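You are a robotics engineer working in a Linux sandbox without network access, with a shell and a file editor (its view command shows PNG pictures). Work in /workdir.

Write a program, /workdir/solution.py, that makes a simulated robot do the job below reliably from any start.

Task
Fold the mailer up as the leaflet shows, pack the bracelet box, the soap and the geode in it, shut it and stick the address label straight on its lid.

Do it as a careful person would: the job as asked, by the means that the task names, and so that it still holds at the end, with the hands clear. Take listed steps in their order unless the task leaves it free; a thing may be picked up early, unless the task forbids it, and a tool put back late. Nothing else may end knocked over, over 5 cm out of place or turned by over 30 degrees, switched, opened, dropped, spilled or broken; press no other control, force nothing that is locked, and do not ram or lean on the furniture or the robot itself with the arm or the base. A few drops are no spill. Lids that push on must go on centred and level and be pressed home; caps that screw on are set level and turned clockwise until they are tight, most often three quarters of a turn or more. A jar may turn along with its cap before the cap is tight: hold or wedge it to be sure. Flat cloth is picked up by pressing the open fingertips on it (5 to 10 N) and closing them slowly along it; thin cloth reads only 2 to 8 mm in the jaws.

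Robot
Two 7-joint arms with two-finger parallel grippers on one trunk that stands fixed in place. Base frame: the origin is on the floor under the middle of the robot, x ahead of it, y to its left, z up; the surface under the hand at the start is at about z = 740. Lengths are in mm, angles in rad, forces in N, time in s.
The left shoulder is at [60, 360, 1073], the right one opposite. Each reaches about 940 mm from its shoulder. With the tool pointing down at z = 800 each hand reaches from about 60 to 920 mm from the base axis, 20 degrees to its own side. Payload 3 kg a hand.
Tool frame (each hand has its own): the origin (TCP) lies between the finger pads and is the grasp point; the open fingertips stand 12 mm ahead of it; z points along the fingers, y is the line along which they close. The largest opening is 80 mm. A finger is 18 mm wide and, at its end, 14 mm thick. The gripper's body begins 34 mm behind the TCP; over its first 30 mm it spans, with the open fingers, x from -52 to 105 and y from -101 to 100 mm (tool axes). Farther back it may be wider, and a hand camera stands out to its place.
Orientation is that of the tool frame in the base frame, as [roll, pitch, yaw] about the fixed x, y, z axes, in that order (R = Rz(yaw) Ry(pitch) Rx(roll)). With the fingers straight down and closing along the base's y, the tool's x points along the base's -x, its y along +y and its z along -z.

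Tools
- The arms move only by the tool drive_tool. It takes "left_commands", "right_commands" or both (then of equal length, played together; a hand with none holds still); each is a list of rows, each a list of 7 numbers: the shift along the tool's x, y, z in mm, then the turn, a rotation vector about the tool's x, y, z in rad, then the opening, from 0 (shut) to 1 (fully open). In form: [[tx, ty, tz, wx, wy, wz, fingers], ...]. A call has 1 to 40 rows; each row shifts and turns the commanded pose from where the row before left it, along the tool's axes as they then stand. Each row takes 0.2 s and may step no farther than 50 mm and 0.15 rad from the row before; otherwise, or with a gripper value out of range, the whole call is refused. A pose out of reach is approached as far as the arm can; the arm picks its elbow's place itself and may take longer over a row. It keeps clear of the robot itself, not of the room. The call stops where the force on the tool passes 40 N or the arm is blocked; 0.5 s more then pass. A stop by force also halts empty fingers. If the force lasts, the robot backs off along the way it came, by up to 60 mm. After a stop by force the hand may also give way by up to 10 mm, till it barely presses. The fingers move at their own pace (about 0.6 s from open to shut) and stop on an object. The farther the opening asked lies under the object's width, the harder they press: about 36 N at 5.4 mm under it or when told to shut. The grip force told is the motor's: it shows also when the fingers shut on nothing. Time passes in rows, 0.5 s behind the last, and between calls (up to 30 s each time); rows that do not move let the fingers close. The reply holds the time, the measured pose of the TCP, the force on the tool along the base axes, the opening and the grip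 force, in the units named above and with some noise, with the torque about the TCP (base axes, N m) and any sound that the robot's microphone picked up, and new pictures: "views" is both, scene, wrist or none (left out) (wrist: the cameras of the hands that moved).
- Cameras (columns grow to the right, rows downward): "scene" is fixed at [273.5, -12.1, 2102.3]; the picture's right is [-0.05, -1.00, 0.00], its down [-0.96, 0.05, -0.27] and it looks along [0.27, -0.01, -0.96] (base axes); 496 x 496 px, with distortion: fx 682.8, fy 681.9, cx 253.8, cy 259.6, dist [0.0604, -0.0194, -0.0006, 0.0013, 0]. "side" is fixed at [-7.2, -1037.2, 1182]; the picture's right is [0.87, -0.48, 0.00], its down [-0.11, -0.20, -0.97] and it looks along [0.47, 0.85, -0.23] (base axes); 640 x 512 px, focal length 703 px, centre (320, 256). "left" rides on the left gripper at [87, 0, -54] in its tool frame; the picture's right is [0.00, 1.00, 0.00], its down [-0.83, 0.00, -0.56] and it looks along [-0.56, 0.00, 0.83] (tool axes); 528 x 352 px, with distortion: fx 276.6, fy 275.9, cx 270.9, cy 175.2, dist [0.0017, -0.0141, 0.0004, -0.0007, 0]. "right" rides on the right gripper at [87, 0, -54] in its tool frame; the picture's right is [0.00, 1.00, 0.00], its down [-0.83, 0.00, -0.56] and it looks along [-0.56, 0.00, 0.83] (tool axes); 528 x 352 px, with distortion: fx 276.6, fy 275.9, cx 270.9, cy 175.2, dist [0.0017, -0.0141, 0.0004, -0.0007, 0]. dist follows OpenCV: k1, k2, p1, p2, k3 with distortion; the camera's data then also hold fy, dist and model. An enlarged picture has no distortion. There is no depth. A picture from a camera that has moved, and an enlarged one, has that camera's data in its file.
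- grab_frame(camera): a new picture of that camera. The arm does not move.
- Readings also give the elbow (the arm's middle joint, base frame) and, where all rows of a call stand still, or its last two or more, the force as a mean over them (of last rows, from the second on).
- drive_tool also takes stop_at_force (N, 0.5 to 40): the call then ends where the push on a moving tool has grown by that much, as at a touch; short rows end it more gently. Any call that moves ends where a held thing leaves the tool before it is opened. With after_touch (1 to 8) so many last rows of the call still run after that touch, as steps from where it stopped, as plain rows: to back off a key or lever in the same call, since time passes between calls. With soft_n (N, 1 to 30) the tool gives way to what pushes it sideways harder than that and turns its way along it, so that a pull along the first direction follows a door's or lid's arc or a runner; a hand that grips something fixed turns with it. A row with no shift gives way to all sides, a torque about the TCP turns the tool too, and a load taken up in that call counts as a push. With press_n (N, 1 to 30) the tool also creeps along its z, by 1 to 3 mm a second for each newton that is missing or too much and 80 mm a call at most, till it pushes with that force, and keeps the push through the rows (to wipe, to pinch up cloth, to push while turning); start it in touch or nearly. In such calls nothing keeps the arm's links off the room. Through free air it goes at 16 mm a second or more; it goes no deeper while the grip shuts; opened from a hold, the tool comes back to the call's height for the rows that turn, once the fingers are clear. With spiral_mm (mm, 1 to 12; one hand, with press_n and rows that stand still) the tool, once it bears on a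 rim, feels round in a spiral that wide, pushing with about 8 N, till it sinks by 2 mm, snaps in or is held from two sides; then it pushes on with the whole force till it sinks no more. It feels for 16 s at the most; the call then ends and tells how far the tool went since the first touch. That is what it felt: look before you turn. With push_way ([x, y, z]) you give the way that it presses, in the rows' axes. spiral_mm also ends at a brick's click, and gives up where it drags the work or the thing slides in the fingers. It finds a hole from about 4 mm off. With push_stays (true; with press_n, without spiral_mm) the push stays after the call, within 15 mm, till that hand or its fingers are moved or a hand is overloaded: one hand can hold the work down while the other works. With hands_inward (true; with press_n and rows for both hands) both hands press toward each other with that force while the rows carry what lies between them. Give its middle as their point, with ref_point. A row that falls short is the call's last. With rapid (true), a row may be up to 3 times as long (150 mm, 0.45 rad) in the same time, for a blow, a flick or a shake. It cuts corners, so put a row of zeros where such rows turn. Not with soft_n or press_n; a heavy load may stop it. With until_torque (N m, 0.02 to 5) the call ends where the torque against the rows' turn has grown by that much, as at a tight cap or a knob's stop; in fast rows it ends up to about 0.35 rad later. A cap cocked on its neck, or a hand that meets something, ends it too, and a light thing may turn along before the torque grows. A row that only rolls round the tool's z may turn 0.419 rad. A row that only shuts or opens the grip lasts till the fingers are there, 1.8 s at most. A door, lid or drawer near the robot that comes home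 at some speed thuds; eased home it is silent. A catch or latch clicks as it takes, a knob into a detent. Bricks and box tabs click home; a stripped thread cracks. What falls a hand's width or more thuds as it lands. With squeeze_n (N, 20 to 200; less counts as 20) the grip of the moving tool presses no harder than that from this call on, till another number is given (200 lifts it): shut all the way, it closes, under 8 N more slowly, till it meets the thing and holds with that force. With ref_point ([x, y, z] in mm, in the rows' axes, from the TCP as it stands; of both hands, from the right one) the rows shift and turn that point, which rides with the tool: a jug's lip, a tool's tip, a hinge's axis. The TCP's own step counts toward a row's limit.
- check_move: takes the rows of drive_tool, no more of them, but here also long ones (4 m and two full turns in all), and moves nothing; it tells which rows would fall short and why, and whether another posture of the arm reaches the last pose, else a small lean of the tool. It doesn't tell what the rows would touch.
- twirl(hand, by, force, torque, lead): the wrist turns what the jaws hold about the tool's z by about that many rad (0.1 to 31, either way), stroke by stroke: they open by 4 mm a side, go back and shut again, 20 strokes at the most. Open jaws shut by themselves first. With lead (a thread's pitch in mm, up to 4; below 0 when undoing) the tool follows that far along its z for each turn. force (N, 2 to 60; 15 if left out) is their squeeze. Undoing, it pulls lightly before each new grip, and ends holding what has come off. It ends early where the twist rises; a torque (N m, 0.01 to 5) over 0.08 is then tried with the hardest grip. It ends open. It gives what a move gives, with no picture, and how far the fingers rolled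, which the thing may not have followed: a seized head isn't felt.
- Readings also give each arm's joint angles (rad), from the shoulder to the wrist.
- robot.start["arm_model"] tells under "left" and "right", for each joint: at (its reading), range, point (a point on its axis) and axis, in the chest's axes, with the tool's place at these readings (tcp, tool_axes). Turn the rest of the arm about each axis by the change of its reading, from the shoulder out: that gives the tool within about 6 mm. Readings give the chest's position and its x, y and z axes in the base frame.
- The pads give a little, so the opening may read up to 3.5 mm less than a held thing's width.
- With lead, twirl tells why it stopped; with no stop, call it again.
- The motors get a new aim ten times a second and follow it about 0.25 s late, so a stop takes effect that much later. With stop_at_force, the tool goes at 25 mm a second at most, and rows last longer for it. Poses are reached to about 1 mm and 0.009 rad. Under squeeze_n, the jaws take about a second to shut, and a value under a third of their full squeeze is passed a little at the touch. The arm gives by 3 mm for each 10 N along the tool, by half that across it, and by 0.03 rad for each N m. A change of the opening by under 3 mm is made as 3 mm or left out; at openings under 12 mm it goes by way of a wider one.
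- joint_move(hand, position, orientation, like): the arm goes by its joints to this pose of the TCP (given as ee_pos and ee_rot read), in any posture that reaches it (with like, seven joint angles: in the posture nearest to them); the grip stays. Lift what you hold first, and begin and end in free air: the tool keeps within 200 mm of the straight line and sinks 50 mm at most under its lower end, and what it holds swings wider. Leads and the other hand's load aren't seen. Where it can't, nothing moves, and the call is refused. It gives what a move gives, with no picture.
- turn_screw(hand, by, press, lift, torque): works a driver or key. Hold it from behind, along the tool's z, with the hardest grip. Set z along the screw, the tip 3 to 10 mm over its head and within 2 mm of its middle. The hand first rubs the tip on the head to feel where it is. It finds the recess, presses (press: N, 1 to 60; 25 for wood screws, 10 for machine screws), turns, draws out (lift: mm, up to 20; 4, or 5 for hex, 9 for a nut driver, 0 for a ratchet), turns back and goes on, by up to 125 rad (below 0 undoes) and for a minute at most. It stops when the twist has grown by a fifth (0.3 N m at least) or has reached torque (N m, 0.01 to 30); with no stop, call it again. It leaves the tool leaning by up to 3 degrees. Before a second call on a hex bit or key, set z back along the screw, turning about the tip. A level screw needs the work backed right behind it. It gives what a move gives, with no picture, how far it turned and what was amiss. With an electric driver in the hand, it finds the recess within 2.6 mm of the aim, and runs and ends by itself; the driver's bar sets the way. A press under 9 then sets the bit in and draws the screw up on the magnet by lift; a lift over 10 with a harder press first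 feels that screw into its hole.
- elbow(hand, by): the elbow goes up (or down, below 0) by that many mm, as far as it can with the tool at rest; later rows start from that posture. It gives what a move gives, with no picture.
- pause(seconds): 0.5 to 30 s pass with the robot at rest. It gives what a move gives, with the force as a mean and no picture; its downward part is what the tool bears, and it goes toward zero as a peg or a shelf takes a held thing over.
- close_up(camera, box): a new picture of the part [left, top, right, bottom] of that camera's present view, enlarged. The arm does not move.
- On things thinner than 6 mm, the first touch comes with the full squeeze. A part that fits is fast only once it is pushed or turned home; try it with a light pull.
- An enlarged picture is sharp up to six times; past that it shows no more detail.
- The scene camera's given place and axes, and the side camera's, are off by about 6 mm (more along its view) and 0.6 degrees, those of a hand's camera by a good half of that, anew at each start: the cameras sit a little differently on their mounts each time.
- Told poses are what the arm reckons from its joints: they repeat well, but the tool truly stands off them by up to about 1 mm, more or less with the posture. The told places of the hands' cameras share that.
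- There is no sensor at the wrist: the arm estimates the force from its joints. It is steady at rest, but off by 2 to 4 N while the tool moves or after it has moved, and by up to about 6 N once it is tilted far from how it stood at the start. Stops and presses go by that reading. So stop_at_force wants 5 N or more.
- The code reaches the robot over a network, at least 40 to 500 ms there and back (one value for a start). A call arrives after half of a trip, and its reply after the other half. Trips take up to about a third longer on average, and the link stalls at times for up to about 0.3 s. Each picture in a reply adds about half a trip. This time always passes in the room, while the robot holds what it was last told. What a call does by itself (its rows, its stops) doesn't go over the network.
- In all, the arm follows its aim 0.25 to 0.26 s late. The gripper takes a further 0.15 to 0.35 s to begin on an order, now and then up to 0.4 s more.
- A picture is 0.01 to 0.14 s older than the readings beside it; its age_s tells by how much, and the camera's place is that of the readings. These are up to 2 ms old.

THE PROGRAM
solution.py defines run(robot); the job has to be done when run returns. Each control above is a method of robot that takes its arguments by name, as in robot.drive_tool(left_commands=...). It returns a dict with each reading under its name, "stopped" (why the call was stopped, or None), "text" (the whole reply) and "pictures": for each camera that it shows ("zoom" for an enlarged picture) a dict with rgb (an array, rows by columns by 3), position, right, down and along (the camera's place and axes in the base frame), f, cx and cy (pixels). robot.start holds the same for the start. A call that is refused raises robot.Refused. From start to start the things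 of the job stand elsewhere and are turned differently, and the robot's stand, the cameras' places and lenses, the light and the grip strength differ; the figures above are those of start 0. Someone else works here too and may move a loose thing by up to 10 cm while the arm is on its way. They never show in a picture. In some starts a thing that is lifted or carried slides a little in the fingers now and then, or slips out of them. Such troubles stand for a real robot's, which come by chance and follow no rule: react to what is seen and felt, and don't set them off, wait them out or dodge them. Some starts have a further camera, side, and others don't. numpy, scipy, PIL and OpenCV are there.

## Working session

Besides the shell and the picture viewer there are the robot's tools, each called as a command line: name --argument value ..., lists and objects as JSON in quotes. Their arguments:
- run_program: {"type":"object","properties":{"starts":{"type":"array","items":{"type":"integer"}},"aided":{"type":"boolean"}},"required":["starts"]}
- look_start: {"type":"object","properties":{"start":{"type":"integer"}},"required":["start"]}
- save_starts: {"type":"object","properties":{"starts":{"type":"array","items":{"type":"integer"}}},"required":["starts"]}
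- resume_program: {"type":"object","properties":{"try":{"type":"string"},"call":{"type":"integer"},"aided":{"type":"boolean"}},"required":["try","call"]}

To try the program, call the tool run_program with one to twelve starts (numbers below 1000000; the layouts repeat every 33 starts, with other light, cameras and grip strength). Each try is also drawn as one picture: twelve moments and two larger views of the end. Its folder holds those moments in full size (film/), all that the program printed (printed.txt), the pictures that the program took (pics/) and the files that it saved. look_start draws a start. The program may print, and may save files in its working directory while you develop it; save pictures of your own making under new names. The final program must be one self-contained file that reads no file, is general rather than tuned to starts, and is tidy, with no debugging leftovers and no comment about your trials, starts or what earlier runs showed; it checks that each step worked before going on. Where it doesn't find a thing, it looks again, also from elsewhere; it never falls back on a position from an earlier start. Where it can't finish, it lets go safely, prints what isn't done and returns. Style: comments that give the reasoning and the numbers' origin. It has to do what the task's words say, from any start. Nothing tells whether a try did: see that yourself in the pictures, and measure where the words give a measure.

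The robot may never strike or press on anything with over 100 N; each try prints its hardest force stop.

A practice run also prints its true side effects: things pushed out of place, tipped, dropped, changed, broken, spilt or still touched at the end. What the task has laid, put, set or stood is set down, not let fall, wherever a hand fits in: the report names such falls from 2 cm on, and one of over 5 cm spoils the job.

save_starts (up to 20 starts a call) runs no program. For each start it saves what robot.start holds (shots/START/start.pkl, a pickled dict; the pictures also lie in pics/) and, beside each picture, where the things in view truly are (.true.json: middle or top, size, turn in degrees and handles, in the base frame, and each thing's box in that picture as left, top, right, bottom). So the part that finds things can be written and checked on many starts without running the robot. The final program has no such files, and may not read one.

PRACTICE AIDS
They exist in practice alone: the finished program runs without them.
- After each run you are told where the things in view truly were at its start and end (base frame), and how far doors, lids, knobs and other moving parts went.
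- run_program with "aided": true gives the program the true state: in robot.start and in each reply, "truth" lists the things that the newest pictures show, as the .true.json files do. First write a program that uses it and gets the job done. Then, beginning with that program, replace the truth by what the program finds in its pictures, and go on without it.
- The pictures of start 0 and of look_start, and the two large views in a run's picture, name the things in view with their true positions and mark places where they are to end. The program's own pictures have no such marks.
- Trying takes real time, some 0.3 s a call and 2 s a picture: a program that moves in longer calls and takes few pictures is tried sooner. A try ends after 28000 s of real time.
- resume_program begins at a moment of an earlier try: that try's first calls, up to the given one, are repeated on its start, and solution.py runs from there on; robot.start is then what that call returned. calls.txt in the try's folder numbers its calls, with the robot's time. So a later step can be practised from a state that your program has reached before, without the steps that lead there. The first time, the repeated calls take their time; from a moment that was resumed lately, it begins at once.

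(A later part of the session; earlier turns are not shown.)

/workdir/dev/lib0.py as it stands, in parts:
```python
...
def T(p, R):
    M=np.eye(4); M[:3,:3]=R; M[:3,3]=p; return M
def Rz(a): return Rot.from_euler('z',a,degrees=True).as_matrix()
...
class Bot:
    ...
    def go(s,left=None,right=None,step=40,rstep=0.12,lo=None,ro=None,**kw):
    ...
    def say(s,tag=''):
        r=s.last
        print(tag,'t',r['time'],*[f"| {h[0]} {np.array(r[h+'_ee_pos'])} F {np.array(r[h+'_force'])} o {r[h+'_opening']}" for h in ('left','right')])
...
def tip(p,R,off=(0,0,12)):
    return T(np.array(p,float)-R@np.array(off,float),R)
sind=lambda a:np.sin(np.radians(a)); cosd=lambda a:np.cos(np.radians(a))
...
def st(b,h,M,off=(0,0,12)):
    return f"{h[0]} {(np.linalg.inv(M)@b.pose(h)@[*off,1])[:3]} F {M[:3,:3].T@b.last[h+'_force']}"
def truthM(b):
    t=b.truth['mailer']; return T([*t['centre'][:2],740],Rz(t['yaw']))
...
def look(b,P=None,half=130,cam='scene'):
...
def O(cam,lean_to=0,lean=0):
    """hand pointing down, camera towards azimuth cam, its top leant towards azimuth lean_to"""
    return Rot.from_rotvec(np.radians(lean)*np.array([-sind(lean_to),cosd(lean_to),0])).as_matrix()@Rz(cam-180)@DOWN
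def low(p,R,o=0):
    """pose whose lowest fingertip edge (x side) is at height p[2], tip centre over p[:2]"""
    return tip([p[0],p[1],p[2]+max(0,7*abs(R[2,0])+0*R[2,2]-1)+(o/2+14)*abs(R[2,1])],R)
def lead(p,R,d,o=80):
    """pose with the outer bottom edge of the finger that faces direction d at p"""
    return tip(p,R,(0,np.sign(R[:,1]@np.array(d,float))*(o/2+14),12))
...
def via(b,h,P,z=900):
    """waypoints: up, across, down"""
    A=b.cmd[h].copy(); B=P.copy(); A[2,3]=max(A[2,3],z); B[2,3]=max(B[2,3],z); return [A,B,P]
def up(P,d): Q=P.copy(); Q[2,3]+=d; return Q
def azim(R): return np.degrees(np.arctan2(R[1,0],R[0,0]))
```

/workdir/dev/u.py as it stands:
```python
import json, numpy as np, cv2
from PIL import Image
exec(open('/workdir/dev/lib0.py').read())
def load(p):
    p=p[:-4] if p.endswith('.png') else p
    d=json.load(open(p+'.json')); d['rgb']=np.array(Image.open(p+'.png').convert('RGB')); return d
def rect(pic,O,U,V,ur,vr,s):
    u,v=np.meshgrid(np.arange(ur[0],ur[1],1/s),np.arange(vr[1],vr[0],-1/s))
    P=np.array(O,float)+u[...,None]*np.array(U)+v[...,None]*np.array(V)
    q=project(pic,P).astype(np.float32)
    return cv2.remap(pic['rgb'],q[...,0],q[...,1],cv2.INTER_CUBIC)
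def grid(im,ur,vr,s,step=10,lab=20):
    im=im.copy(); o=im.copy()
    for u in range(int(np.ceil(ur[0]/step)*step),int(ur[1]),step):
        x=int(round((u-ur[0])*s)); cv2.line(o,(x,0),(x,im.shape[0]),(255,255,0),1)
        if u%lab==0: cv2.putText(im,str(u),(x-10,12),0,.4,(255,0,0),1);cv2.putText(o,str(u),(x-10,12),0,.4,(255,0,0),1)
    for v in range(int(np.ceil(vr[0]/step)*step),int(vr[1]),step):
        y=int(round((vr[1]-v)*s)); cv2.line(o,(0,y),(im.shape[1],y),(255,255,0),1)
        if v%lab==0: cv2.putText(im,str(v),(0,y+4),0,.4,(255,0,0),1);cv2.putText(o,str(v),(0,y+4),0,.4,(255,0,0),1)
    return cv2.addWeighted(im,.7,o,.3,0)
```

View /workdir/runs/020_start3/film.png

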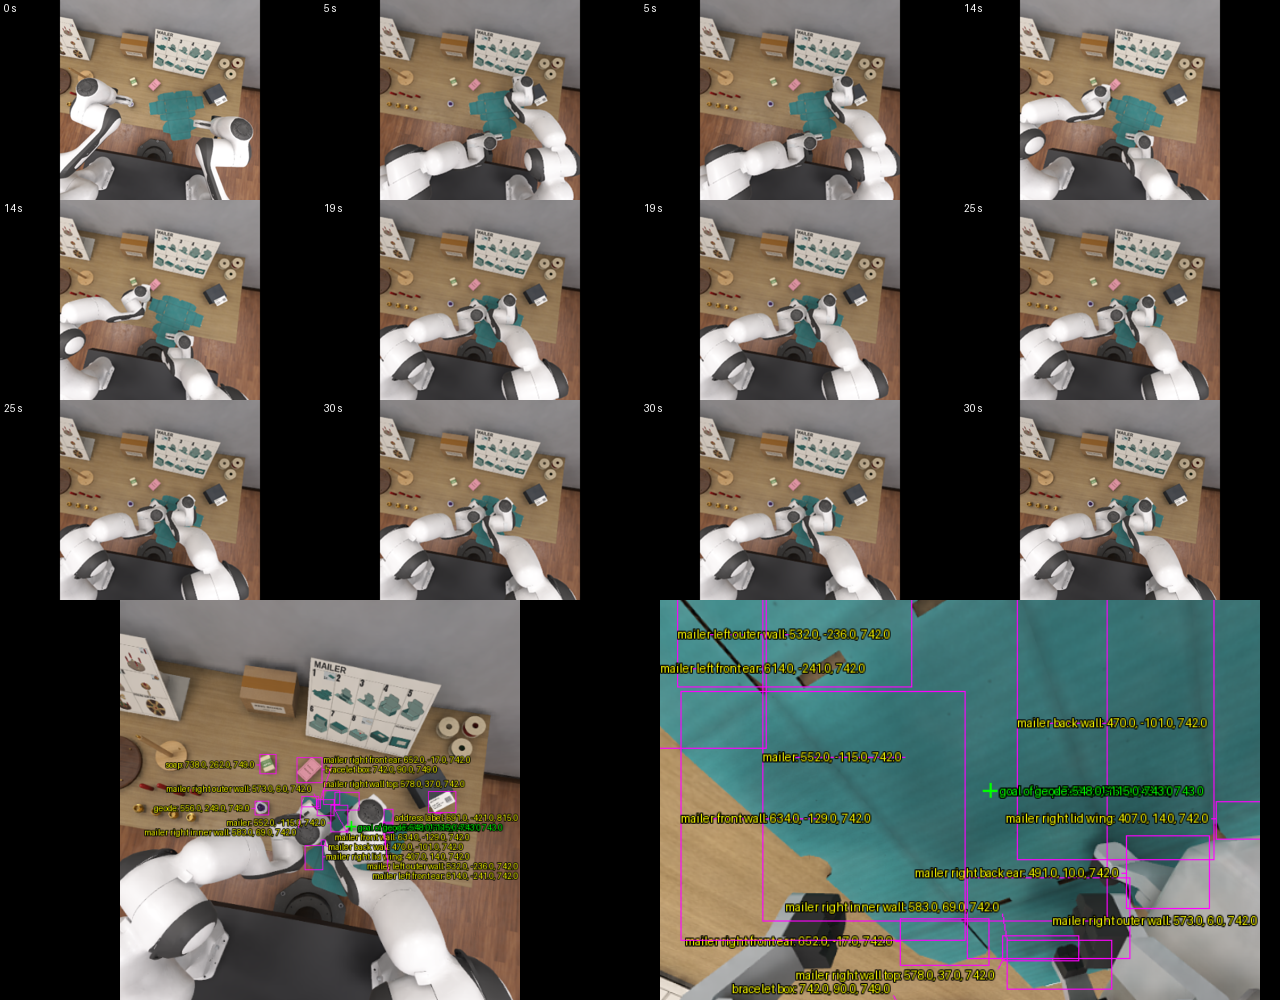

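```bash
cd /workdir
cat > dev/lay.py <<'EOF'
exec(open('/workdir/dev/geo.py').read())
import glob
def truth(s):
    d={}
    for f in glob.glob(f'/workdir/shots/{s}/pics/*.true.json'):
        j=json.load(open(f))
        for t in (j if isinstance(j,list) else j['things']): d[t['name']]=t
    return d
if __name__=='__main__':
    ims=[]
    for s in range(20):
        d=truth(s); p=load(f'/workdir/shots/{s}/pics/000_scene')
        im=rect(p,[0,0,740],[0,-1,0],[1,0,0],(-700,650),(200,1100),0.28); im=np.ascontiguousarray(im)
        for x in range(300,1100,100): cv2.line(im,(0,int((1100-x)*.28)),(6,int((1100-x)*.28)),(255,0,0),1)
        cv2.putText(im,str(s),(10,14),0,.5,(255,0,0),2); ims.append(im)
        print(s,*[f"{n[:4]} {d[n]['centre'][0]:.0f},{d[n]['centre'][1]:.0f},{d[n]['yaw']:.0f} |" for n in ('mailer','address label','bracelet box','soap','geode') if n in d])
    Image.fromarray(np.vstack([np.hstack(ims[i:i+4]) for i in range(0,20,4)])).save('/workdir/pics/m.png')
EOF
python3 dev/lay.py
```

```text
0 mail 581,-15,-92 | addr 613,-336,-92 | brac 807,230,-89 | soap 740,326,148 | geod 561,294,-91 |
1 mail 531,26,-97 | addr 671,-230,-121 | brac 527,279,149 | soap 760,242,47 | geod 527,407,-61 |
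2 mail 621,59,-60 | addr 732,-325,-60 | brac 623,416,-35 | soap 863,346,44 | geod 730,369,-172 |
3 mail 609,-110,108 | addr 691,-420,-53 | brac 742,90,-124 | soap 738,262,123 | geod 556,249,148 |
4 mail 425,66,-63 | addr 394,-357,-80 | brac 429,374,-98 | soap 588,177,-74 | geod 702,224,25 |
5 mail 522,-21,-102 | addr 607,-365,-90 | brac 432,194,152 | soap 559,336,66 | geod 591,200,-64 |
6 mail 565,2,-112 | addr 523,-281,-91 | brac 594,269,32 | soap 520,485,-167 | geod 437,333,-65 |
7 mail 502,-34,-98 | addr 480,-433,-118 | brac 523,309,108 | soap 631,192,11 | geod 740,96,101 |
8 mail 670,-34,10 | addr 522,-299,-102 | brac 496,378,-161 | soap 595,311,-37 | geod 727,355,-80 |
9 mail 606,107,-63 | addr 578,-220,-81 | brac 515,383,-169 | soap 705,388,-77 | geod 608,436,-6 |
10 mail 602,75,-100 | addr 742,-193,-129 | brac 529,468,21 | soap 704,350,118 | geod 805,279,-82 |
11 mail 619,-86,-68 | addr 495,-317,-96 | brac 567,256,58 | soap 716,211,-117 | geod 792,308,87 |
12 mail 523,-6,-117 | addr 597,-401,-81 | brac 411,269,-81 | soap 521,308,-27 | geod 655,153,-61 |
13 mail 595,83,-90 | addr 699,-288,-112 | brac 712,391,57 | soap 858,266,78 | geod 574,291,157 |
14 mail 532,33,-125 | addr 412,-292,-77 | brac 426,318,-32 | soap 699,266,179 | geod 547,364,-111 |
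15 mail 482,2,-95 | addr 591,-388,-59 | brac 462,344,-49 | soap 594,325,-165 | geod 785,190,-77 |
16 mail 584,39,-124 | addr 648,-287,-83 | brac 544,339,-46 | soap 570,454,-175 | geod 770,258,173 |
17 mail 602,39,-107 | addr 752,-299,-84 | brac 584,470,92 | soap 590,311,177 | geod 851,270,-89 |
18 mail 635,41,-174 | addr 558,-315,-90 | brac 666,255,-143 | soap 494,209,-116 | geod 771,269,66 |
19 mail 553,-35,-100 | addr 688,-344,-73 | brac 501,275,54 | soap 656,259,-48 | geod 720,174,99 |
```

View /workdir/pics/m.png

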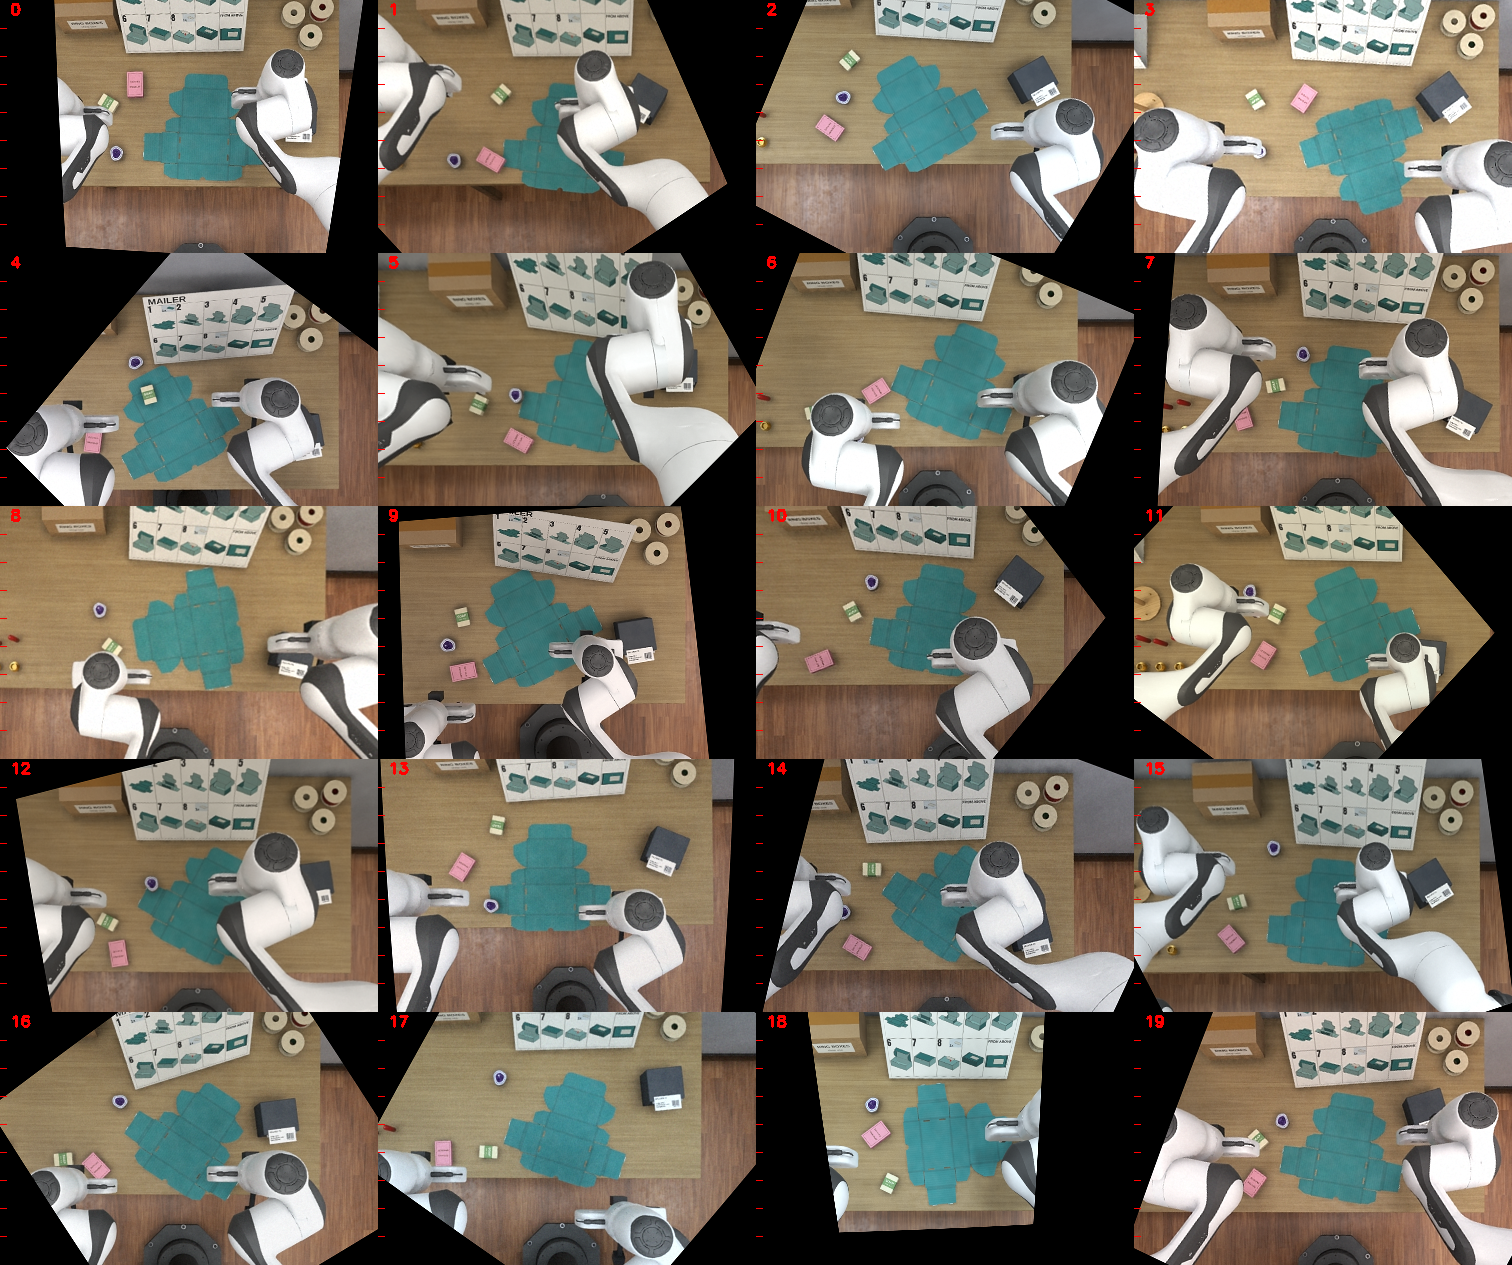

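```bash
cd /workdir; cat > dev/e5.py <<'EOF'
def carry(b,M,M1,eR,eL,aR,aL,pre=2):
    """eR,eL: points on opposite edges; closed fingers' flat sides squeeze them"""
    d=np.subtract(eL,eR)*1.; d/=np.linalg.norm(d)
    def P(M,z,out):
        return {h:M@tip([*(np.array(e)+s*d*(14+out)),z],O(a)) for h,e,a,s in (('right',eR,aR,-1),('left',eL,aL,1))}
    p=P(M,120,10); b.go(**{h:via(b,h,p[h],870) for h in p},lo=0,ro=0); b.go(**P(M,8,10),step=20); b.go(**P(M,1,10),step=3); b.go(**P(M,1,-pre),step=3); b.say('squeezed')
    a0,a1=azim(M),azim(M1); n=int(abs(a1-a0)/4)+3
    ps=[P(T(M[:3,3]+(M1[:3,3]-M[:3,3])*t,Rz(a0+(a1-a0)*t)),1,-pre) for t in np.linspace(0,1,n+1)[1:]]
    b.go(left=[p['left'] for p in ps],right=[p['right'] for p in ps]); b.say()
    b.go(**P(M1,1,6),step=4); b.go(**P(M1,80,6))
def run(robot):
    b=Bot(robot); M=truthM(b)
    def rep(t,h='right',cam='scene'): print(t,b.last['time'],st(b,h,M),look(b,cam=cam))
    M1=T([570,-60,740],Rz(-50))
    carry(b,M,M1,(139.2,78),(-139.2,78),-90,-90); M=M1; rep('caged'); M=truthM(b)
    M1=T([580,-95,740],Rz(0))
    carry(b,M,M1,(25,-111.5),(25,266.8),180,180); M=M1; rep('caged'); M=truthM(b)
    # a: L holds, R lifts the front wall
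    H=lambda z: M@low([0,38,z],O(90,90,20),80)
    Rr=O(180); E=lambda a,pre: M@lead([25,-54-57.5*cosd(a)+pre*cosd(a),0.3+(57.5-pre*0.3)*sind(a)],Rr,[0,1,0])
    b.go(left=H(60),right=up(E(0,-8),60),lo=80,ro=80); b.go(left=H(7),right=up(E(0,-8),6),step=20); b.go(left=H(-3),right=E(0,-8),step=1.5); rep('hold','left')
    b.go(right=E(0,5),step=2); rep('pre')
    for a in (10,30,50,70,85):
        b.go(right=[E(x,5) for x in np.linspace(a-(10 if a==10 else 15),a,4)[1:]]); rep(a)
EOF
cat dev/lib0.py dev/e5.py > solution.py
```

```text
(no output)
```

run_program --starts '[17]' --aided true

```text
start 17: the program ran to its end; ended at 57 s after 32 calls; force stops 2, the hardest at 56 N; side effects: mailer is still touched; picture: runs/021_start17/film.png
truly, at the start (base frame, mm): mailer middle [602.0, 39.0, 741.0], turned -107.0 degrees; bracelet box middle [584.0, 470.0, 749.0], turned 92.0 degrees; mailer inside top [606.0, 38.0, 743.0], turned -107.0 degrees; soap middle [590.0, 311.0, 749.0], turned 177.0 degrees; geode middle [851.0, 270.0, 749.0], turned -89.0 degrees; address label middle [752.0, -299.0, 815.0], turned -84.0 degrees; mailer right front ear middle [490.0, -45.0, 741.0], turned to -0.0 degrees (shut 90.0, open 0.0); mailer right wall top middle [556.0, -109.0, 741.0], turned to 0.0 degrees (shut 90.0, open 0.0); mailer right outer wall middle [565.0, -78.0, 741.0], turned to -0.0 degrees (shut 90.0, open 0.0); mailer right inner wall middle [546.0, -139.0, 741.0], turned to 0.0 degrees (shut 90.0, open 0.0); mailer front wall middle [523.0, 64.0, 741.0], turned to 0.0 degrees (shut 90.0, open 0.0); mailer right back ear middle [646.0, -94.0, 741.0], turned to 0.0 degrees (shut 90.0, open 0.0); mailer left front ear middle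 [558.0, 172.0, 741.0], turned to -0.0 degrees (shut 90.0, open 0.0); mailer left inner wall middle [658.0, 217.0, 741.0], turned to 0.0 degrees (shut 90.0, open 0.0); candle cup middle [572.0, 656.0, 754.0], turned 90.0 degrees; mailer left wall top middle [648.0, 187.0, 741.0], turned to 0.0 degrees (shut 90.0, open 0.0)
truly, at the end (base frame, mm): mailer middle [580.0, -88.0, 741.0], turned -1.0 degrees; bracelet box middle [584.0, 470.0, 749.0], turned 92.0 degrees; mailer inside top [580.0, -84.0, 743.0], turned -1.0 degrees; soap middle [590.0, 311.0, 749.0], turned 177.0 degrees; geode middle [851.0, 270.0, 749.0], turned -89.0 degrees; address label middle [752.0, -299.0, 815.0], turned -84.0 degrees; mailer back wall middle [581.0, -5.0, 742.0], turned to 0.0 degrees (shut 90.0, open 0.0); mailer front wall middle [578.0, -171.0, 742.0], turned to 0.1 degrees (shut 90.0, open 0.0); mailer right front ear middle [691.0, -172.0, 742.0], turned to 0.1 degrees (shut 90.0, open 0.0); mailer left back ear middle [468.0, -4.0, 742.0], turned to 0.1 degrees (shut 90.0, open 0.0); mailer right back ear middle [695.0, -9.0, 742.0], turned to 0.1 degrees (shut 90.0, open 0.0); mailer left outer wall middle [457.0, -86.0, 742.0], turned to 0.0 degrees (shut 90.0, open 0.0); mailer right outer wall middle [702.0, -91.0, 742.0], turned to 0.0 degrees (shut 90.0, open 0.0); mailer lid middle [583.0, 76.0, 742.0], turned to 0.0 degrees (shut 90.0, open 0.0); mailer left front ear middle [464.0, -168.0, 742.0], turned to 0.0 degrees (shut 90.0, open 0.0); mailer left wall top middle [425.0, -85.0, 742.0], turned to 0.0 degrees (shut 90.0, open 0.0)
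truly, parts that move: mailer right front ear turns from 90 (shut) to 0 (open) degrees: -0 at the start, -0 to 0.1 on the way, 0.1 at the end; mailer right wall top turns from 90 (shut) to 0 (open) degrees: 0 at the start, 0 to 0 on the way, -0 at the end; mailer right outer wall turns from 90 (shut) to 0 (open) degrees: -0 at the start, -0 to 0.1 on the way, 0 at the end; mailer right inner wall turns from 90 (shut) to 0 (open) degrees: 0 at the start, 0 to 0 on the way, 0 at the end; mailer front wall turns from 90 (shut) to 0 (open) degrees: 0 at the start, 0 to 0.1 on the way, 0.1 at the end; mailer right back ear turns from 90 (shut) to 0 (open) degrees: 0 at the start, 0 to 0.9 on the way, 0.1 at the end; mailer left front ear turns from 90 (shut) to 0 (open) degrees: -0 at the start, -0 to -0 on the way, 0 at the end; mailer left inner wall turns from 90 (shut) to 0 (open) degrees: 0 at the start, 0 to 0 on the way, 0 at the end
squeezed t 9.2 | l [721.4 162.9 752.9] F [ 1.4  3.2 -0.5] o 0.0 | r [ 632.7 -130.2  752.6] F [-0.6 -3.3  1.1] o 0.0
 t 13.4 | l [532.1 107.7 752.7] F [-0.1  5.4  0.6] o 0.0 | r [ 728.  -127.   753.4] F [ 0.3 -2.2 -0.5] o 0.0
caged 16.0 r [159.3  77.9  78.3] F [-2.1 -1.5 -1.4]  [([569.0, -59.0, 742.0], -50.0, 0)]
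squeezed t 25.4 | l [800.1 103.2 753.4] F [ 3.8  4.7 -1.9] o 0.0 | r [ 489.3 -158.9  752.3] F [-5.7 -4.5  3.2] o 0.0
STOP stopped in row 6 (right hand): the force on the tool passed its limit 
 t 27.3 | l [754.4 150.1 754.4] F [ 3.1  2.8 -1.1] o 0.0 | r [ 518.2 -187.2  752.5] F [-14.   -4.1  17.4] o 8.0
caged 37.2 r [  25.9 -128.9   79.5] F [-2.3  0.6  0.4]  [([579.0, -94.0, 742.0], -2.0, 0)]
hold 44.8 l [-0.6 35.4  6.1] F [-3.1  2.4 15.4]  [([579.0, -95.0, 741.0], -2.0, 0)]
STOP stopped in row 7 (left hand): the force on the tool passed its limit a
pre 47.4 r [  26.4 -164.4    0.5] F [-1.1  0.5 -0.2]  [([580.0, -91.0, 741.0], -1.0, 0)]
10 49.1 r [  25.9 -160.    10.3] F [-2.   0.4 -0.4]  [([579.0, -88.0, 742.0], -1.0, 0)]
30 50.9 r [  25.6 -154.1   28.2] F [-0.2  0.6 -1.2]  [([580.0, -88.0, 741.0], -1.0, 0)]
50 52.6 r [  25.7 -141.8   42.9] F [-0.6 -0.   0. ]  [([580.0, -88.0, 741.0], -1.0, 0)]
70 54.4 r [  25.7 -126.5   52.2] F [-2.3  1.3 -0.9]  [([580.0, -88.0, 741.0], -1.0, 0)]
85 56.1 r [  25.6 -112.6   56.3] F [-1.3  0.8 -1.1]  [([580.0, -88.0, 741.0], -1.0, 0)]
```

```bash
cd /workdir
grep -n close_up runs/021_start17/calls.txt | head -3
cat >> dev/lib0.py <<'EOF'
def arc(h,s,L,a,d=0,pre=0):
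    """(coordinate,z) of the point on a flap's outer face d short of its edge; hinge at h, flap towards s"""
    if a<90: return h+s*(L*cosd(a)+1.5*sind(a)-pre), max(0.6,1.5+L*sind(a)-1.5*cosd(a)-d)
    return h+s*((L-d)*cosd(a)+1.5*sind(a)-pre), 1.5+(L-d)*sind(a)-1.5*cosd(a)
itp=lambda a,*k: float(np.interp(a,k[0::2],k[1::2]))
EOF
cat > dev/e6.py <<'EOF'
def run(robot):
    b=Bot(robot); M=truthM(b); b.open=dict(left=0,right=0)
    def rep(t,cam='scene'): print(t,b.last['time'],st(b,'right',M),st(b,'left',M),look(b,cam=cam))
    R0=O(180)
    def E(h,s,L,a,pre,dz=0):
        v,z=arc(h,s,L,a,itp(a,0,0,10,0.5,30,2,90,7,140,12),pre); return M@lead([25,v,z+dz],R0,[0,-s,0],0)
    F=lambda a,pre,dz=0:E(-54,-1,57.5,a,pre,dz); K=lambda a,pre,dz=0:E(215.5,1,51.3,a,pre,dz)
    b.go(right=F(0,-8,60),left=K(0,-8,60)); b.go(right=F(0,-8,6),left=K(0,-8,6),step=20); b.go(right=F(0,-8),left=K(0,-8),step=2)
    b.go(right=F(0,3),left=K(0,3),step=2.5); rep('pre')
    pre=lambda a: itp(a,0,3,10,2.5,30,1,90,1)
    for A in ((2,4,7,10),(14,18,24,30)):
        b.go(right=[F(a,pre(a)) for a in A],left=[K(a,pre(a)) for a in A]); rep(A[-1])
    for A in ((36,42,48,54,60),(66,72,78,84,90),(96,102,108,114),(120,126,132,137,141)):
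        b.go(right=[F(a,pre(a)) for a in A]); rep(A[-1])
    robot.pause(seconds=5)
    b.go(right=[F(a,0) for a in (130,115,100,85)]+[F(75,-10)]); rep('back')
    b.go(right=F(75,-10,60),left=K(25,-15)); rep('free')
EOF
cat dev/lib0.py dev/e6.py > solution.py
```

```text
8:8 16.2 s close_up
16:16 37.5 s close_up
20:20 45.1 s close_up
```

resume_program --try "021_start17" --call 16 --aided true

```text
start 17: the program ran to its end; ended at 69 s after 31 calls; force stops 1, the hardest at 56 N; side effects: none; picture: runs/022_start17/film.png
truly, at the start (base frame, mm): mailer middle [602.0, 39.0, 741.0], turned -107.0 degrees; bracelet box middle [584.0, 470.0, 749.0], turned 92.0 degrees; mailer inside top [606.0, 38.0, 743.0], turned -107.0 degrees; soap middle [590.0, 311.0, 749.0], turned 177.0 degrees; geode middle [851.0, 270.0, 749.0], turned -89.0 degrees; address label middle [752.0, -299.0, 815.0], turned -84.0 degrees; mailer right front ear middle [490.0, -45.0, 741.0], turned to -0.0 degrees (shut 90.0, open 0.0); mailer right wall top middle [556.0, -109.0, 741.0], turned to 0.0 degrees (shut 90.0, open 0.0); mailer right outer wall middle [565.0, -78.0, 741.0], turned to -0.0 degrees (shut 90.0, open 0.0); mailer right inner wall middle [546.0, -139.0, 741.0], turned to 0.0 degrees (shut 90.0, open 0.0); mailer front wall middle [523.0, 64.0, 741.0], turned to 0.0 degrees (shut 90.0, open 0.0); mailer right back ear middle [646.0, -94.0, 741.0], turned to 0.0 degrees (shut 90.0, open 0.0); mailer left front ear middle [558.0, 172.0, 741.0], turned to -0.0 degrees (shut 90.0, open 0.0); mailer left inner wall middle [658.0, 217.0, 741.0], turned to 0.0 degrees (shut 90.0, open 0.0); candle cup middle [572.0, 656.0, 754.0], turned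 90.0 degrees; mailer left wall top middle [648.0, 187.0, 741.0], turned to 0.0 degrees (shut 90.0, open 0.0)
truly, at the end (base frame, mm): mailer middle [579.0, -100.0, 742.0], turned -2.0 degrees; bracelet box middle [584.0, 470.0, 749.0], turned 92.0 degrees; mailer inside top [579.0, -96.0, 743.0], turned -2.0 degrees; soap middle [590.0, 311.0, 749.0], turned 177.0 degrees; geode middle [851.0, 270.0, 749.0], turned -89.0 degrees; address label middle [752.0, -299.0, 815.0], turned -84.0 degrees; mailer tuck flap middle [586.0, 142.0, 742.0], turned to 1.2 degrees (shut 90.0, open 0.0); mailer front wall middle [577.0, -176.0, 760.0], turned to 39.6 degrees (shut 90.0, open 0.0); mailer right front ear middle [691.0, -178.0, 759.0], turned to 0.1 degrees (shut 90.0, open 0.0); mailer lid middle [584.0, 65.0, 742.0], turned to 0.1 degrees (shut 90.0, open 0.0); mailer right lid wing middle [687.0, 63.0, 742.0], turned to 0.1 degrees (shut 90.0, open 0.0); mailer left front ear middle [464.0, -172.0, 759.0], turned to 0.0 degrees (shut 90.0, open 0.0); mailer right outer wall middle [702.0, -103.0, 742.0], turned to 0.2 degrees (shut 90.0, open 0.0); mailer left lid wing middle [481.0, 68.0, 742.0], turned to 0.1 degrees (shut 90.0, open 0.0); mailer right wall top middle [734.0, -104.0, 742.0], turned to -0.0 degrees (shut 90.0, open 0.0); mailer left outer wall middle [457.0, -96.0, 741.0], turned to -0.1 degrees (shut 90.0, open 0.0)
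truly, parts that move: mailer right front ear turns from 90 (shut) to 0 (open) degrees: -0 at the start, -0 to 0.1 on the way, 0.1 at the end; mailer right wall top turns from 90 (shut) to 0 (open) degrees: 0 at the start, 0 to 0 on the way, -0 at the end; mailer right outer wall turns from 90 (shut) to 0 (open) degrees: -0 at the start, -0 to 0.6 on the way, 0.2 at the end; mailer right inner wall turns from 90 (shut) to 0 (open) degrees: 0 at the start, 0 to 0 on the way, 0 at the end; mailer front wall turns from 90 (shut) to 0 (open) degrees: 0 at the start, 0 to 55 on the way, 39.6 at the end; mailer right back ear turns from 90 (shut) to 0 (open) degrees: 0 at the start, 0 to 0.9 on the way, 0.1 at the end; mailer left front ear turns from 90 (shut) to 0 (open) degrees: -0 at the start, -0 to -0 on the way, 0 at the end; mailer left inner wall turns from 90 (shut) to 0 (open) degrees: 0 at the start, 0 to 0 on the way, 0 at the end
pre 43.0 r [  25.6 -125.5    0.4] F [-0.4 -6.6  1.2] l [ 25.5 281.2   0.5] F [-1.4  7.6  0.1]  [([579.0, -95.0, 742.0], -2.0, 0)]
10 45.4 r [  25.8 -125.1    8.6] F [ 0.2 -4.8  0.6] l [ 24.5 281.3   6.9] F [-1.9  6.5 -3.4] L=3 [([579.0, -94.0, 744.0], -2.0, 3)]
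30 47.7 r [  25.1 -122.2   25.7] F [-0.7 -9.8 -0.1] l [ 25.  279.4  22.8] F [ 1.3 11.3 -2.5] F=3 L=8 tuck flap=2 [([579.0, -94.0, 749.0], -2.0, 8)]
60 50.3 r [  25.9 -101.4   48. ] F [-1.3 -8.7  3.7] l [ 24.6 279.3  23.4] F [ 0.6  9.9 -0.4] F=55 L=5 ro=1 tuck flap=3 [([580.0, -95.0, 741.0], -2.0, 0)]
90 53.0 r [ 25.1 -68.7  51.4] F [-1.6  0.3 -0.1] l [ 25.  274.1  23.6] F [ 0.2  0.5 -1. ] F=40 tuck flap=1 [([579.0, -100.0, 742.0], -2.0, 0)]
114 55.3 r [ 25.  -49.1  46.1] F [-2.6  0.5  0.6] l [ 25.  274.4  23.8] F [ 0.1  0.7 -1. ] F=40 tuck flap=1 [([579.0, -100.0, 742.0], -2.0, 0)]
141 57.8 r [ 24.6 -32.9  31.8] F [-0.7 -0.4 -0.3] l [ 25.  274.4  23.8] F [ 0.2  0.7 -1.1] F=40 tuck flap=1 [([579.0, -100.0, 742.0], -2.0, 0)]
back 66.1 r [ 24.6 -93.9  50.8] F [-1.4  1.1  0.2] l [ 24.9 274.6  23.7] F [ 0.2 -0.4  0. ] F=40 tuck flap=1 [([579.0, -100.0, 742.0], -2.0, 0)]
free 68.1 r [ 24.3 -94.6 110.8] F [-0.8  1.5  0.5] l [ 25.3 292.3  20.3] F [-0.7 -1.2 -0.9] F=40 tuck flap=1 [([579.0, -100.0, 742.0], -2.0, 0)]
```

```bash
cd /workdir
cat > dev/e6.py <<'EOF'
def run(robot):
    b=Bot(robot); M=truthM(b); b.open=dict(left=0,right=0)
    def rep(t,cam='scene'): print(t,b.last['time'],st(b,'right',M),st(b,'left',M),look(b,cam=cam))
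    R0=O(180)
    def E(h,s,L,a,pre,dz=0):
        return M@lead([25,h+s*((L-pre)*cosd(a)+.9*sind(a)),1.5+(L-pre)*sind(a)-.9*cosd(a)+dz],R0,[0,-s,0],0)
    F=lambda a,pre,dz=0:E(-54,-1,57.5,a,pre,dz); K=lambda a,pre,dz=0:E(215.5,1,51.3,a,pre,dz)
    b.go(right=F(0,-8,60),left=K(0,-8,60)); b.go(right=F(0,-8,6),left=K(0,-8,6),step=20); b.go(right=F(0,-8),left=K(0,-8),step=2)
    b.go(right=F(0,3),left=K(0,3),step=2.5); rep('pre')
    A=(3,7,12,18,25,32,39,45)
    b.go(right=[F(a,3) for a in A]); rep('F')
    b.go(left=[K(a,3) for a in A]); rep('K')
    robot.pause(seconds=2)
    b.go(right=[F(a,3) for a in (38,30)]+[F(28,-8),F(28,-8,60)],left=[K(a,3) for a in (38,30)]+[K(28,-8),K(28,-8,60)],step=15); rep('free')
    def U(h,s,L,a,d,lean):
        R=O(90*s,90*s,lean); e=np.array([h+s*(L*cosd(a)+1.5*sind(a)),1.5+L*sind(a)-1.5*cosd(a)]); c=max(a,90-lean)
        return M@tip([0,*(e-d*np.array([s*cosd(c),sind(c)]))],R,(-8,0,12))
    H=lambda s,v,z: M@tip([0,v,z],O(90*s,90*s,20),(8,0,12))
    S=U(-54,-1,70,17,8,26)
    b.go(left=[up(H(1,30,0),90),H(1,30,4)],right=[up(S,70),S],lo=80,ro=80,step=25); b.go(left=H(1,30,-3),step=1.5); rep('hold')
    for A in ((20,28,36,44,52,60),(68,76,84,92,100),(108,116,124,131,137,141)):
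        b.go(right=[U(-54,-1,57.5,a,itp(a,20,8,140,12),itp(a,20,26,60,35)) for a in A]); rep(A[-1])
    robot.pause(seconds=5)
    b.go(right=[U(-54,-1,57.5,a,10,35) for a in (130,115,100,85,70)]); rep('back')
EOF
cat dev/lib0.py dev/e6.py > solution.py
```

```text
(no output)
```

resume_program --try "021_start17" --call 16 --aided true

```text
start 17: the program ran to its end; ended at 79 s after 33 calls; force stops 0; side effects: mailer is still touched; picture: runs/023_start17/film.png
truly, at the start (base frame, mm): mailer middle [602.0, 39.0, 741.0], turned -107.0 degrees; bracelet box middle [584.0, 470.0, 749.0], turned 92.0 degrees; mailer inside top [606.0, 38.0, 743.0], turned -107.0 degrees; soap middle [590.0, 311.0, 749.0], turned 177.0 degrees; geode middle [851.0, 270.0, 749.0], turned -89.0 degrees; address label middle [752.0, -299.0, 815.0], turned -84.0 degrees; mailer right front ear middle [490.0, -45.0, 741.0], turned to -0.0 degrees (shut 90.0, open 0.0); mailer right wall top middle [556.0, -109.0, 741.0], turned to 0.0 degrees (shut 90.0, open 0.0); mailer right outer wall middle [565.0, -78.0, 741.0], turned to -0.0 degrees (shut 90.0, open 0.0); mailer right inner wall middle [546.0, -139.0, 741.0], turned to 0.0 degrees (shut 90.0, open 0.0); mailer front wall middle [523.0, 64.0, 741.0], turned to 0.0 degrees (shut 90.0, open 0.0); mailer right back ear middle [646.0, -94.0, 741.0], turned to 0.0 degrees (shut 90.0, open 0.0); mailer left front ear middle [558.0, 172.0, 741.0], turned to -0.0 degrees (shut 90.0, open 0.0); mailer left inner wall middle [658.0, 217.0, 741.0], turned to 0.0 degrees (shut 90.0, open 0.0); candle cup middle [572.0, 656.0, 754.0], turned 90.0 degrees; mailer left wall top middle [648.0, 187.0,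 741.0], turned to 0.0 degrees (shut 90.0, open 0.0)
truly, at the end (base frame, mm): mailer middle [580.0, -92.0, 741.0], turned -2.0 degrees; bracelet box middle [584.0, 470.0, 749.0], turned 92.0 degrees; mailer inside top [580.0, -88.0, 743.0], turned -2.0 degrees; soap middle [590.0, 311.0, 749.0], turned 177.0 degrees; geode middle [851.0, 270.0, 749.0], turned -89.0 degrees; address label middle [752.0, -299.0, 815.0], turned -84.0 degrees; mailer front wall middle [578.0, -175.0, 742.0], turned to 0.9 degrees (shut 90.0, open 0.0); mailer back wall middle [582.0, -9.0, 741.0], turned to -0.0 degrees (shut 90.0, open 0.0); mailer left front ear middle [464.0, -171.0, 742.0], turned to -0.0 degrees (shut 90.0, open 0.0); mailer left outer wall middle [457.0, -89.0, 741.0], turned to -0.3 degrees (shut 90.0, open 0.0); mailer right front ear middle [691.0, -177.0, 742.0], turned to 0.1 degrees (shut 90.0, open 0.0); mailer right outer wall middle [702.0, -96.0, 742.0], turned to 0.1 degrees (shut 90.0, open 0.0); mailer left back ear middle [468.0, -8.0, 742.0], turned to 0.1 degrees (shut 90.0, open 0.0); mailer right back ear middle [696.0, -14.0, 742.0], turned to 0.1 degrees (shut 90.0, open 0.0); mailer lid middle [584.0, 72.0, 742.0], turned to 0.1 degrees (shut 90.0, open 0.0); mailer left wall top middle [425.0, -88.0, 741.0], turned to -0.0 degrees (shut 90.0, open 0.0)
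truly, parts that move: mailer right front ear turns from 90 (shut) to 0 (open) degrees: -0 at the start, -0 to 0.1 on the way, 0.1 at the end; mailer right wall top turns from 90 (shut) to 0 (open) degrees: 0 at the start, 0 to 0.1 on the way, 0.1 at the end; mailer right outer wall turns from 90 (shut) to 0 (open) degrees: -0 at the start, -0 to 1.2 on the way, 0.1 at the end; mailer right inner wall turns from 90 (shut) to 0 (open) degrees: 0 at the start, 0 to 0 on the way, 0 at the end; mailer front wall turns from 90 (shut) to 0 (open) degrees: 0 at the start, 0 to 8.7 on the way, 0.9 at the end; mailer right back ear turns from 90 (shut) to 0 (open) degrees: 0 at the start, 0 to 0.1 on the way, 0.1 at the end; mailer left front ear turns from 90 (shut) to 0 (open) degrees: -0 at the start, -0 to -0 on the way, -0 at the end; mailer left inner wall turns from 90 (shut) to 0 (open) degrees: 0 at the start, 0 to 0 on the way, 0 at the end
pre 43.0 r [  25.6 -125.5    0.4] F [-0.4 -6.6  1.2] l [ 25.5 281.2   0.5] F [-1.4  7.6  0.1]  [([579.0, -95.0, 742.0], -2.0, 0)]
F 46.2 r [  25.7 -115.6   39.4] F [ -0.2 -17.4   2.7] l [ 25.4 285.3   0.6] F [ 0.3 13.6 -0.6] F=4 L=4 [([580.0, -89.0, 756.0], -2.0, 11)]
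K 49.3 r [  25.6 -116.9   39.6] F [ -1.7 -20.    4.1] l [ 26.5 276.3  35.7] F [ 0.5 23.7  0.7] B=10 F=9 L=1 ro=1 tuck flap=45 [([580.0, -89.0, 752.0], -2.0, 10)]
free 55.0 r [  25.  -127.    90.8] F [-2.9  0.8 -0.9] l [ 24.8 282.6  87.9] F [-1.4 -0.3 -1.3] F=1 tuck flap=22 [([579.0, -92.0, 742.0], -2.0, 0)]
hold 61.9 r [  -0.  -125.2    9.9] F [-1.1  0.5 -1.4] l [-0.2 23.   6.2] F [-3.3  3.6 14.6] F=1 [([580.0, -92.0, 741.0], -2.0, 0)]
60 64.7 r [  0.1 -86.3  38.5] F [ 0.1 -0.3 -1.3] l [-0.1 22.9  6.2] F [-2.8  3.3 14.9] F=1 [([580.0, -92.0, 741.0], -2.0, 0)]
100 67.2 r [ -0.2 -54.7  43.6] F [-1.3 -0.9 -0.2] l [-0.  22.9  6.2] F [-2.4  2.8 14.4] F=1 [([580.0, -92.0, 741.0], -2.0, 0)]
141 70.0 r [ -0.4 -26.4  27.1] F [-0.6  0.6  0. ] l [ 0.1 22.8  6.2] F [-2.3  2.9 14.3] F=1 [([580.0, -92.0, 741.0], -2.0, 0)]
back 78.4 r [ -1.2 -78.6  41.1] F [-0.5  0.9 -0.1] l [ 0.1 22.7  6.2] F [-2.4  2.6 14.3] F=1 [([580.0, -92.0, 741.0], -2.0, 0)]
```

```bash
cd /workdir
cat > dev/e6.py <<'EOF'
def run(robot):
    b=Bot(robot); M=truthM(b); b.open=dict(left=0,right=0)
    def rep(t,cam='scene'): print(t,b.last['time'],st(b,'right',M),st(b,'left',M),look(b,cam=cam))
    R0=O(180)
    def E(h,s,L,a,pre,dz=0):
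        return M@lead([25,h+s*((L-pre)*cosd(a)+.9*sind(a)),1.5+(L-pre)*sind(a)-.9*cosd(a)+dz],R0,[0,-s,0],0)
    F=lambda a,pre,dz=0:E(-54,-1,57.5,a,pre,dz); K=lambda a,pre,dz=0:E(54,1,212.8,a,pre,dz)
    def U(h,s,L,a,d,lean):
        R=O(90*s,90*s,lean); e=np.array([h+s*(L*cosd(a)+1.5*sind(a)),1.5+L*sind(a)-1.5*cosd(a)]); c=max(a,90-lean)
        return M@tip([0,*(e-d*np.array([s*cosd(c),sind(c)]))],R,(-8,0,12))
    H=lambda s,v,z,lean=20: M@tip([0,v,z],O(90*s,90*s,lean),(8,0,12))
    def feel(h,f):
        f0=np.array(b.last[h+'_force']); 
        for p in np.arange(-2,6,.75):
            b.go(**{h:f(0,p)}); d=abs((M[:3,:3].T@(b.last[h+'_force']-f0))[1]); print(f'{p}:{d:.1f}',end=' ')
            if d>5.5: return p
    b.go(left=[up(H(1,30,0),80),H(1,30,6)],right=[F(0,-8,60),F(0,-8,6)],lo=80,step=25); b.go(left=H(1,30,-8),right=F(0,-4),step=1.5); rep('hold')
    p=feel('right',F)
    for A in ((3,7,12,18),(25,32,39,45)): b.go(right=[F(a,p) for a in A]); rep('F')
    robot.pause(seconds=2)
    b.go(right=[F(a,p) for a in (38,30)]+[F(28,-8),F(28,-8,60)],step=15); rep('free')
    S=U(-54,-1,70,17,8,26)
    b.go(right=[up(S,70),S],ro=80,step=25)
    for A in ((20,28,36,44,52,60),(68,76,84,92,100),(108,116,124,131,137,141)):
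        b.go(right=[U(-54,-1,57.5,a,itp(a,20,8,140,12),itp(a,20,26,60,35)) for a in A]); rep(A[-1])
    robot.pause(seconds=5)
    b.go(right=[U(-54,-1,57.5,a,10,35) for a in (130,115,100,85,70)]); rep('back')
EOF
cat dev/lib0.py dev/e6.py > solution.py
```

```text
(no output)
```

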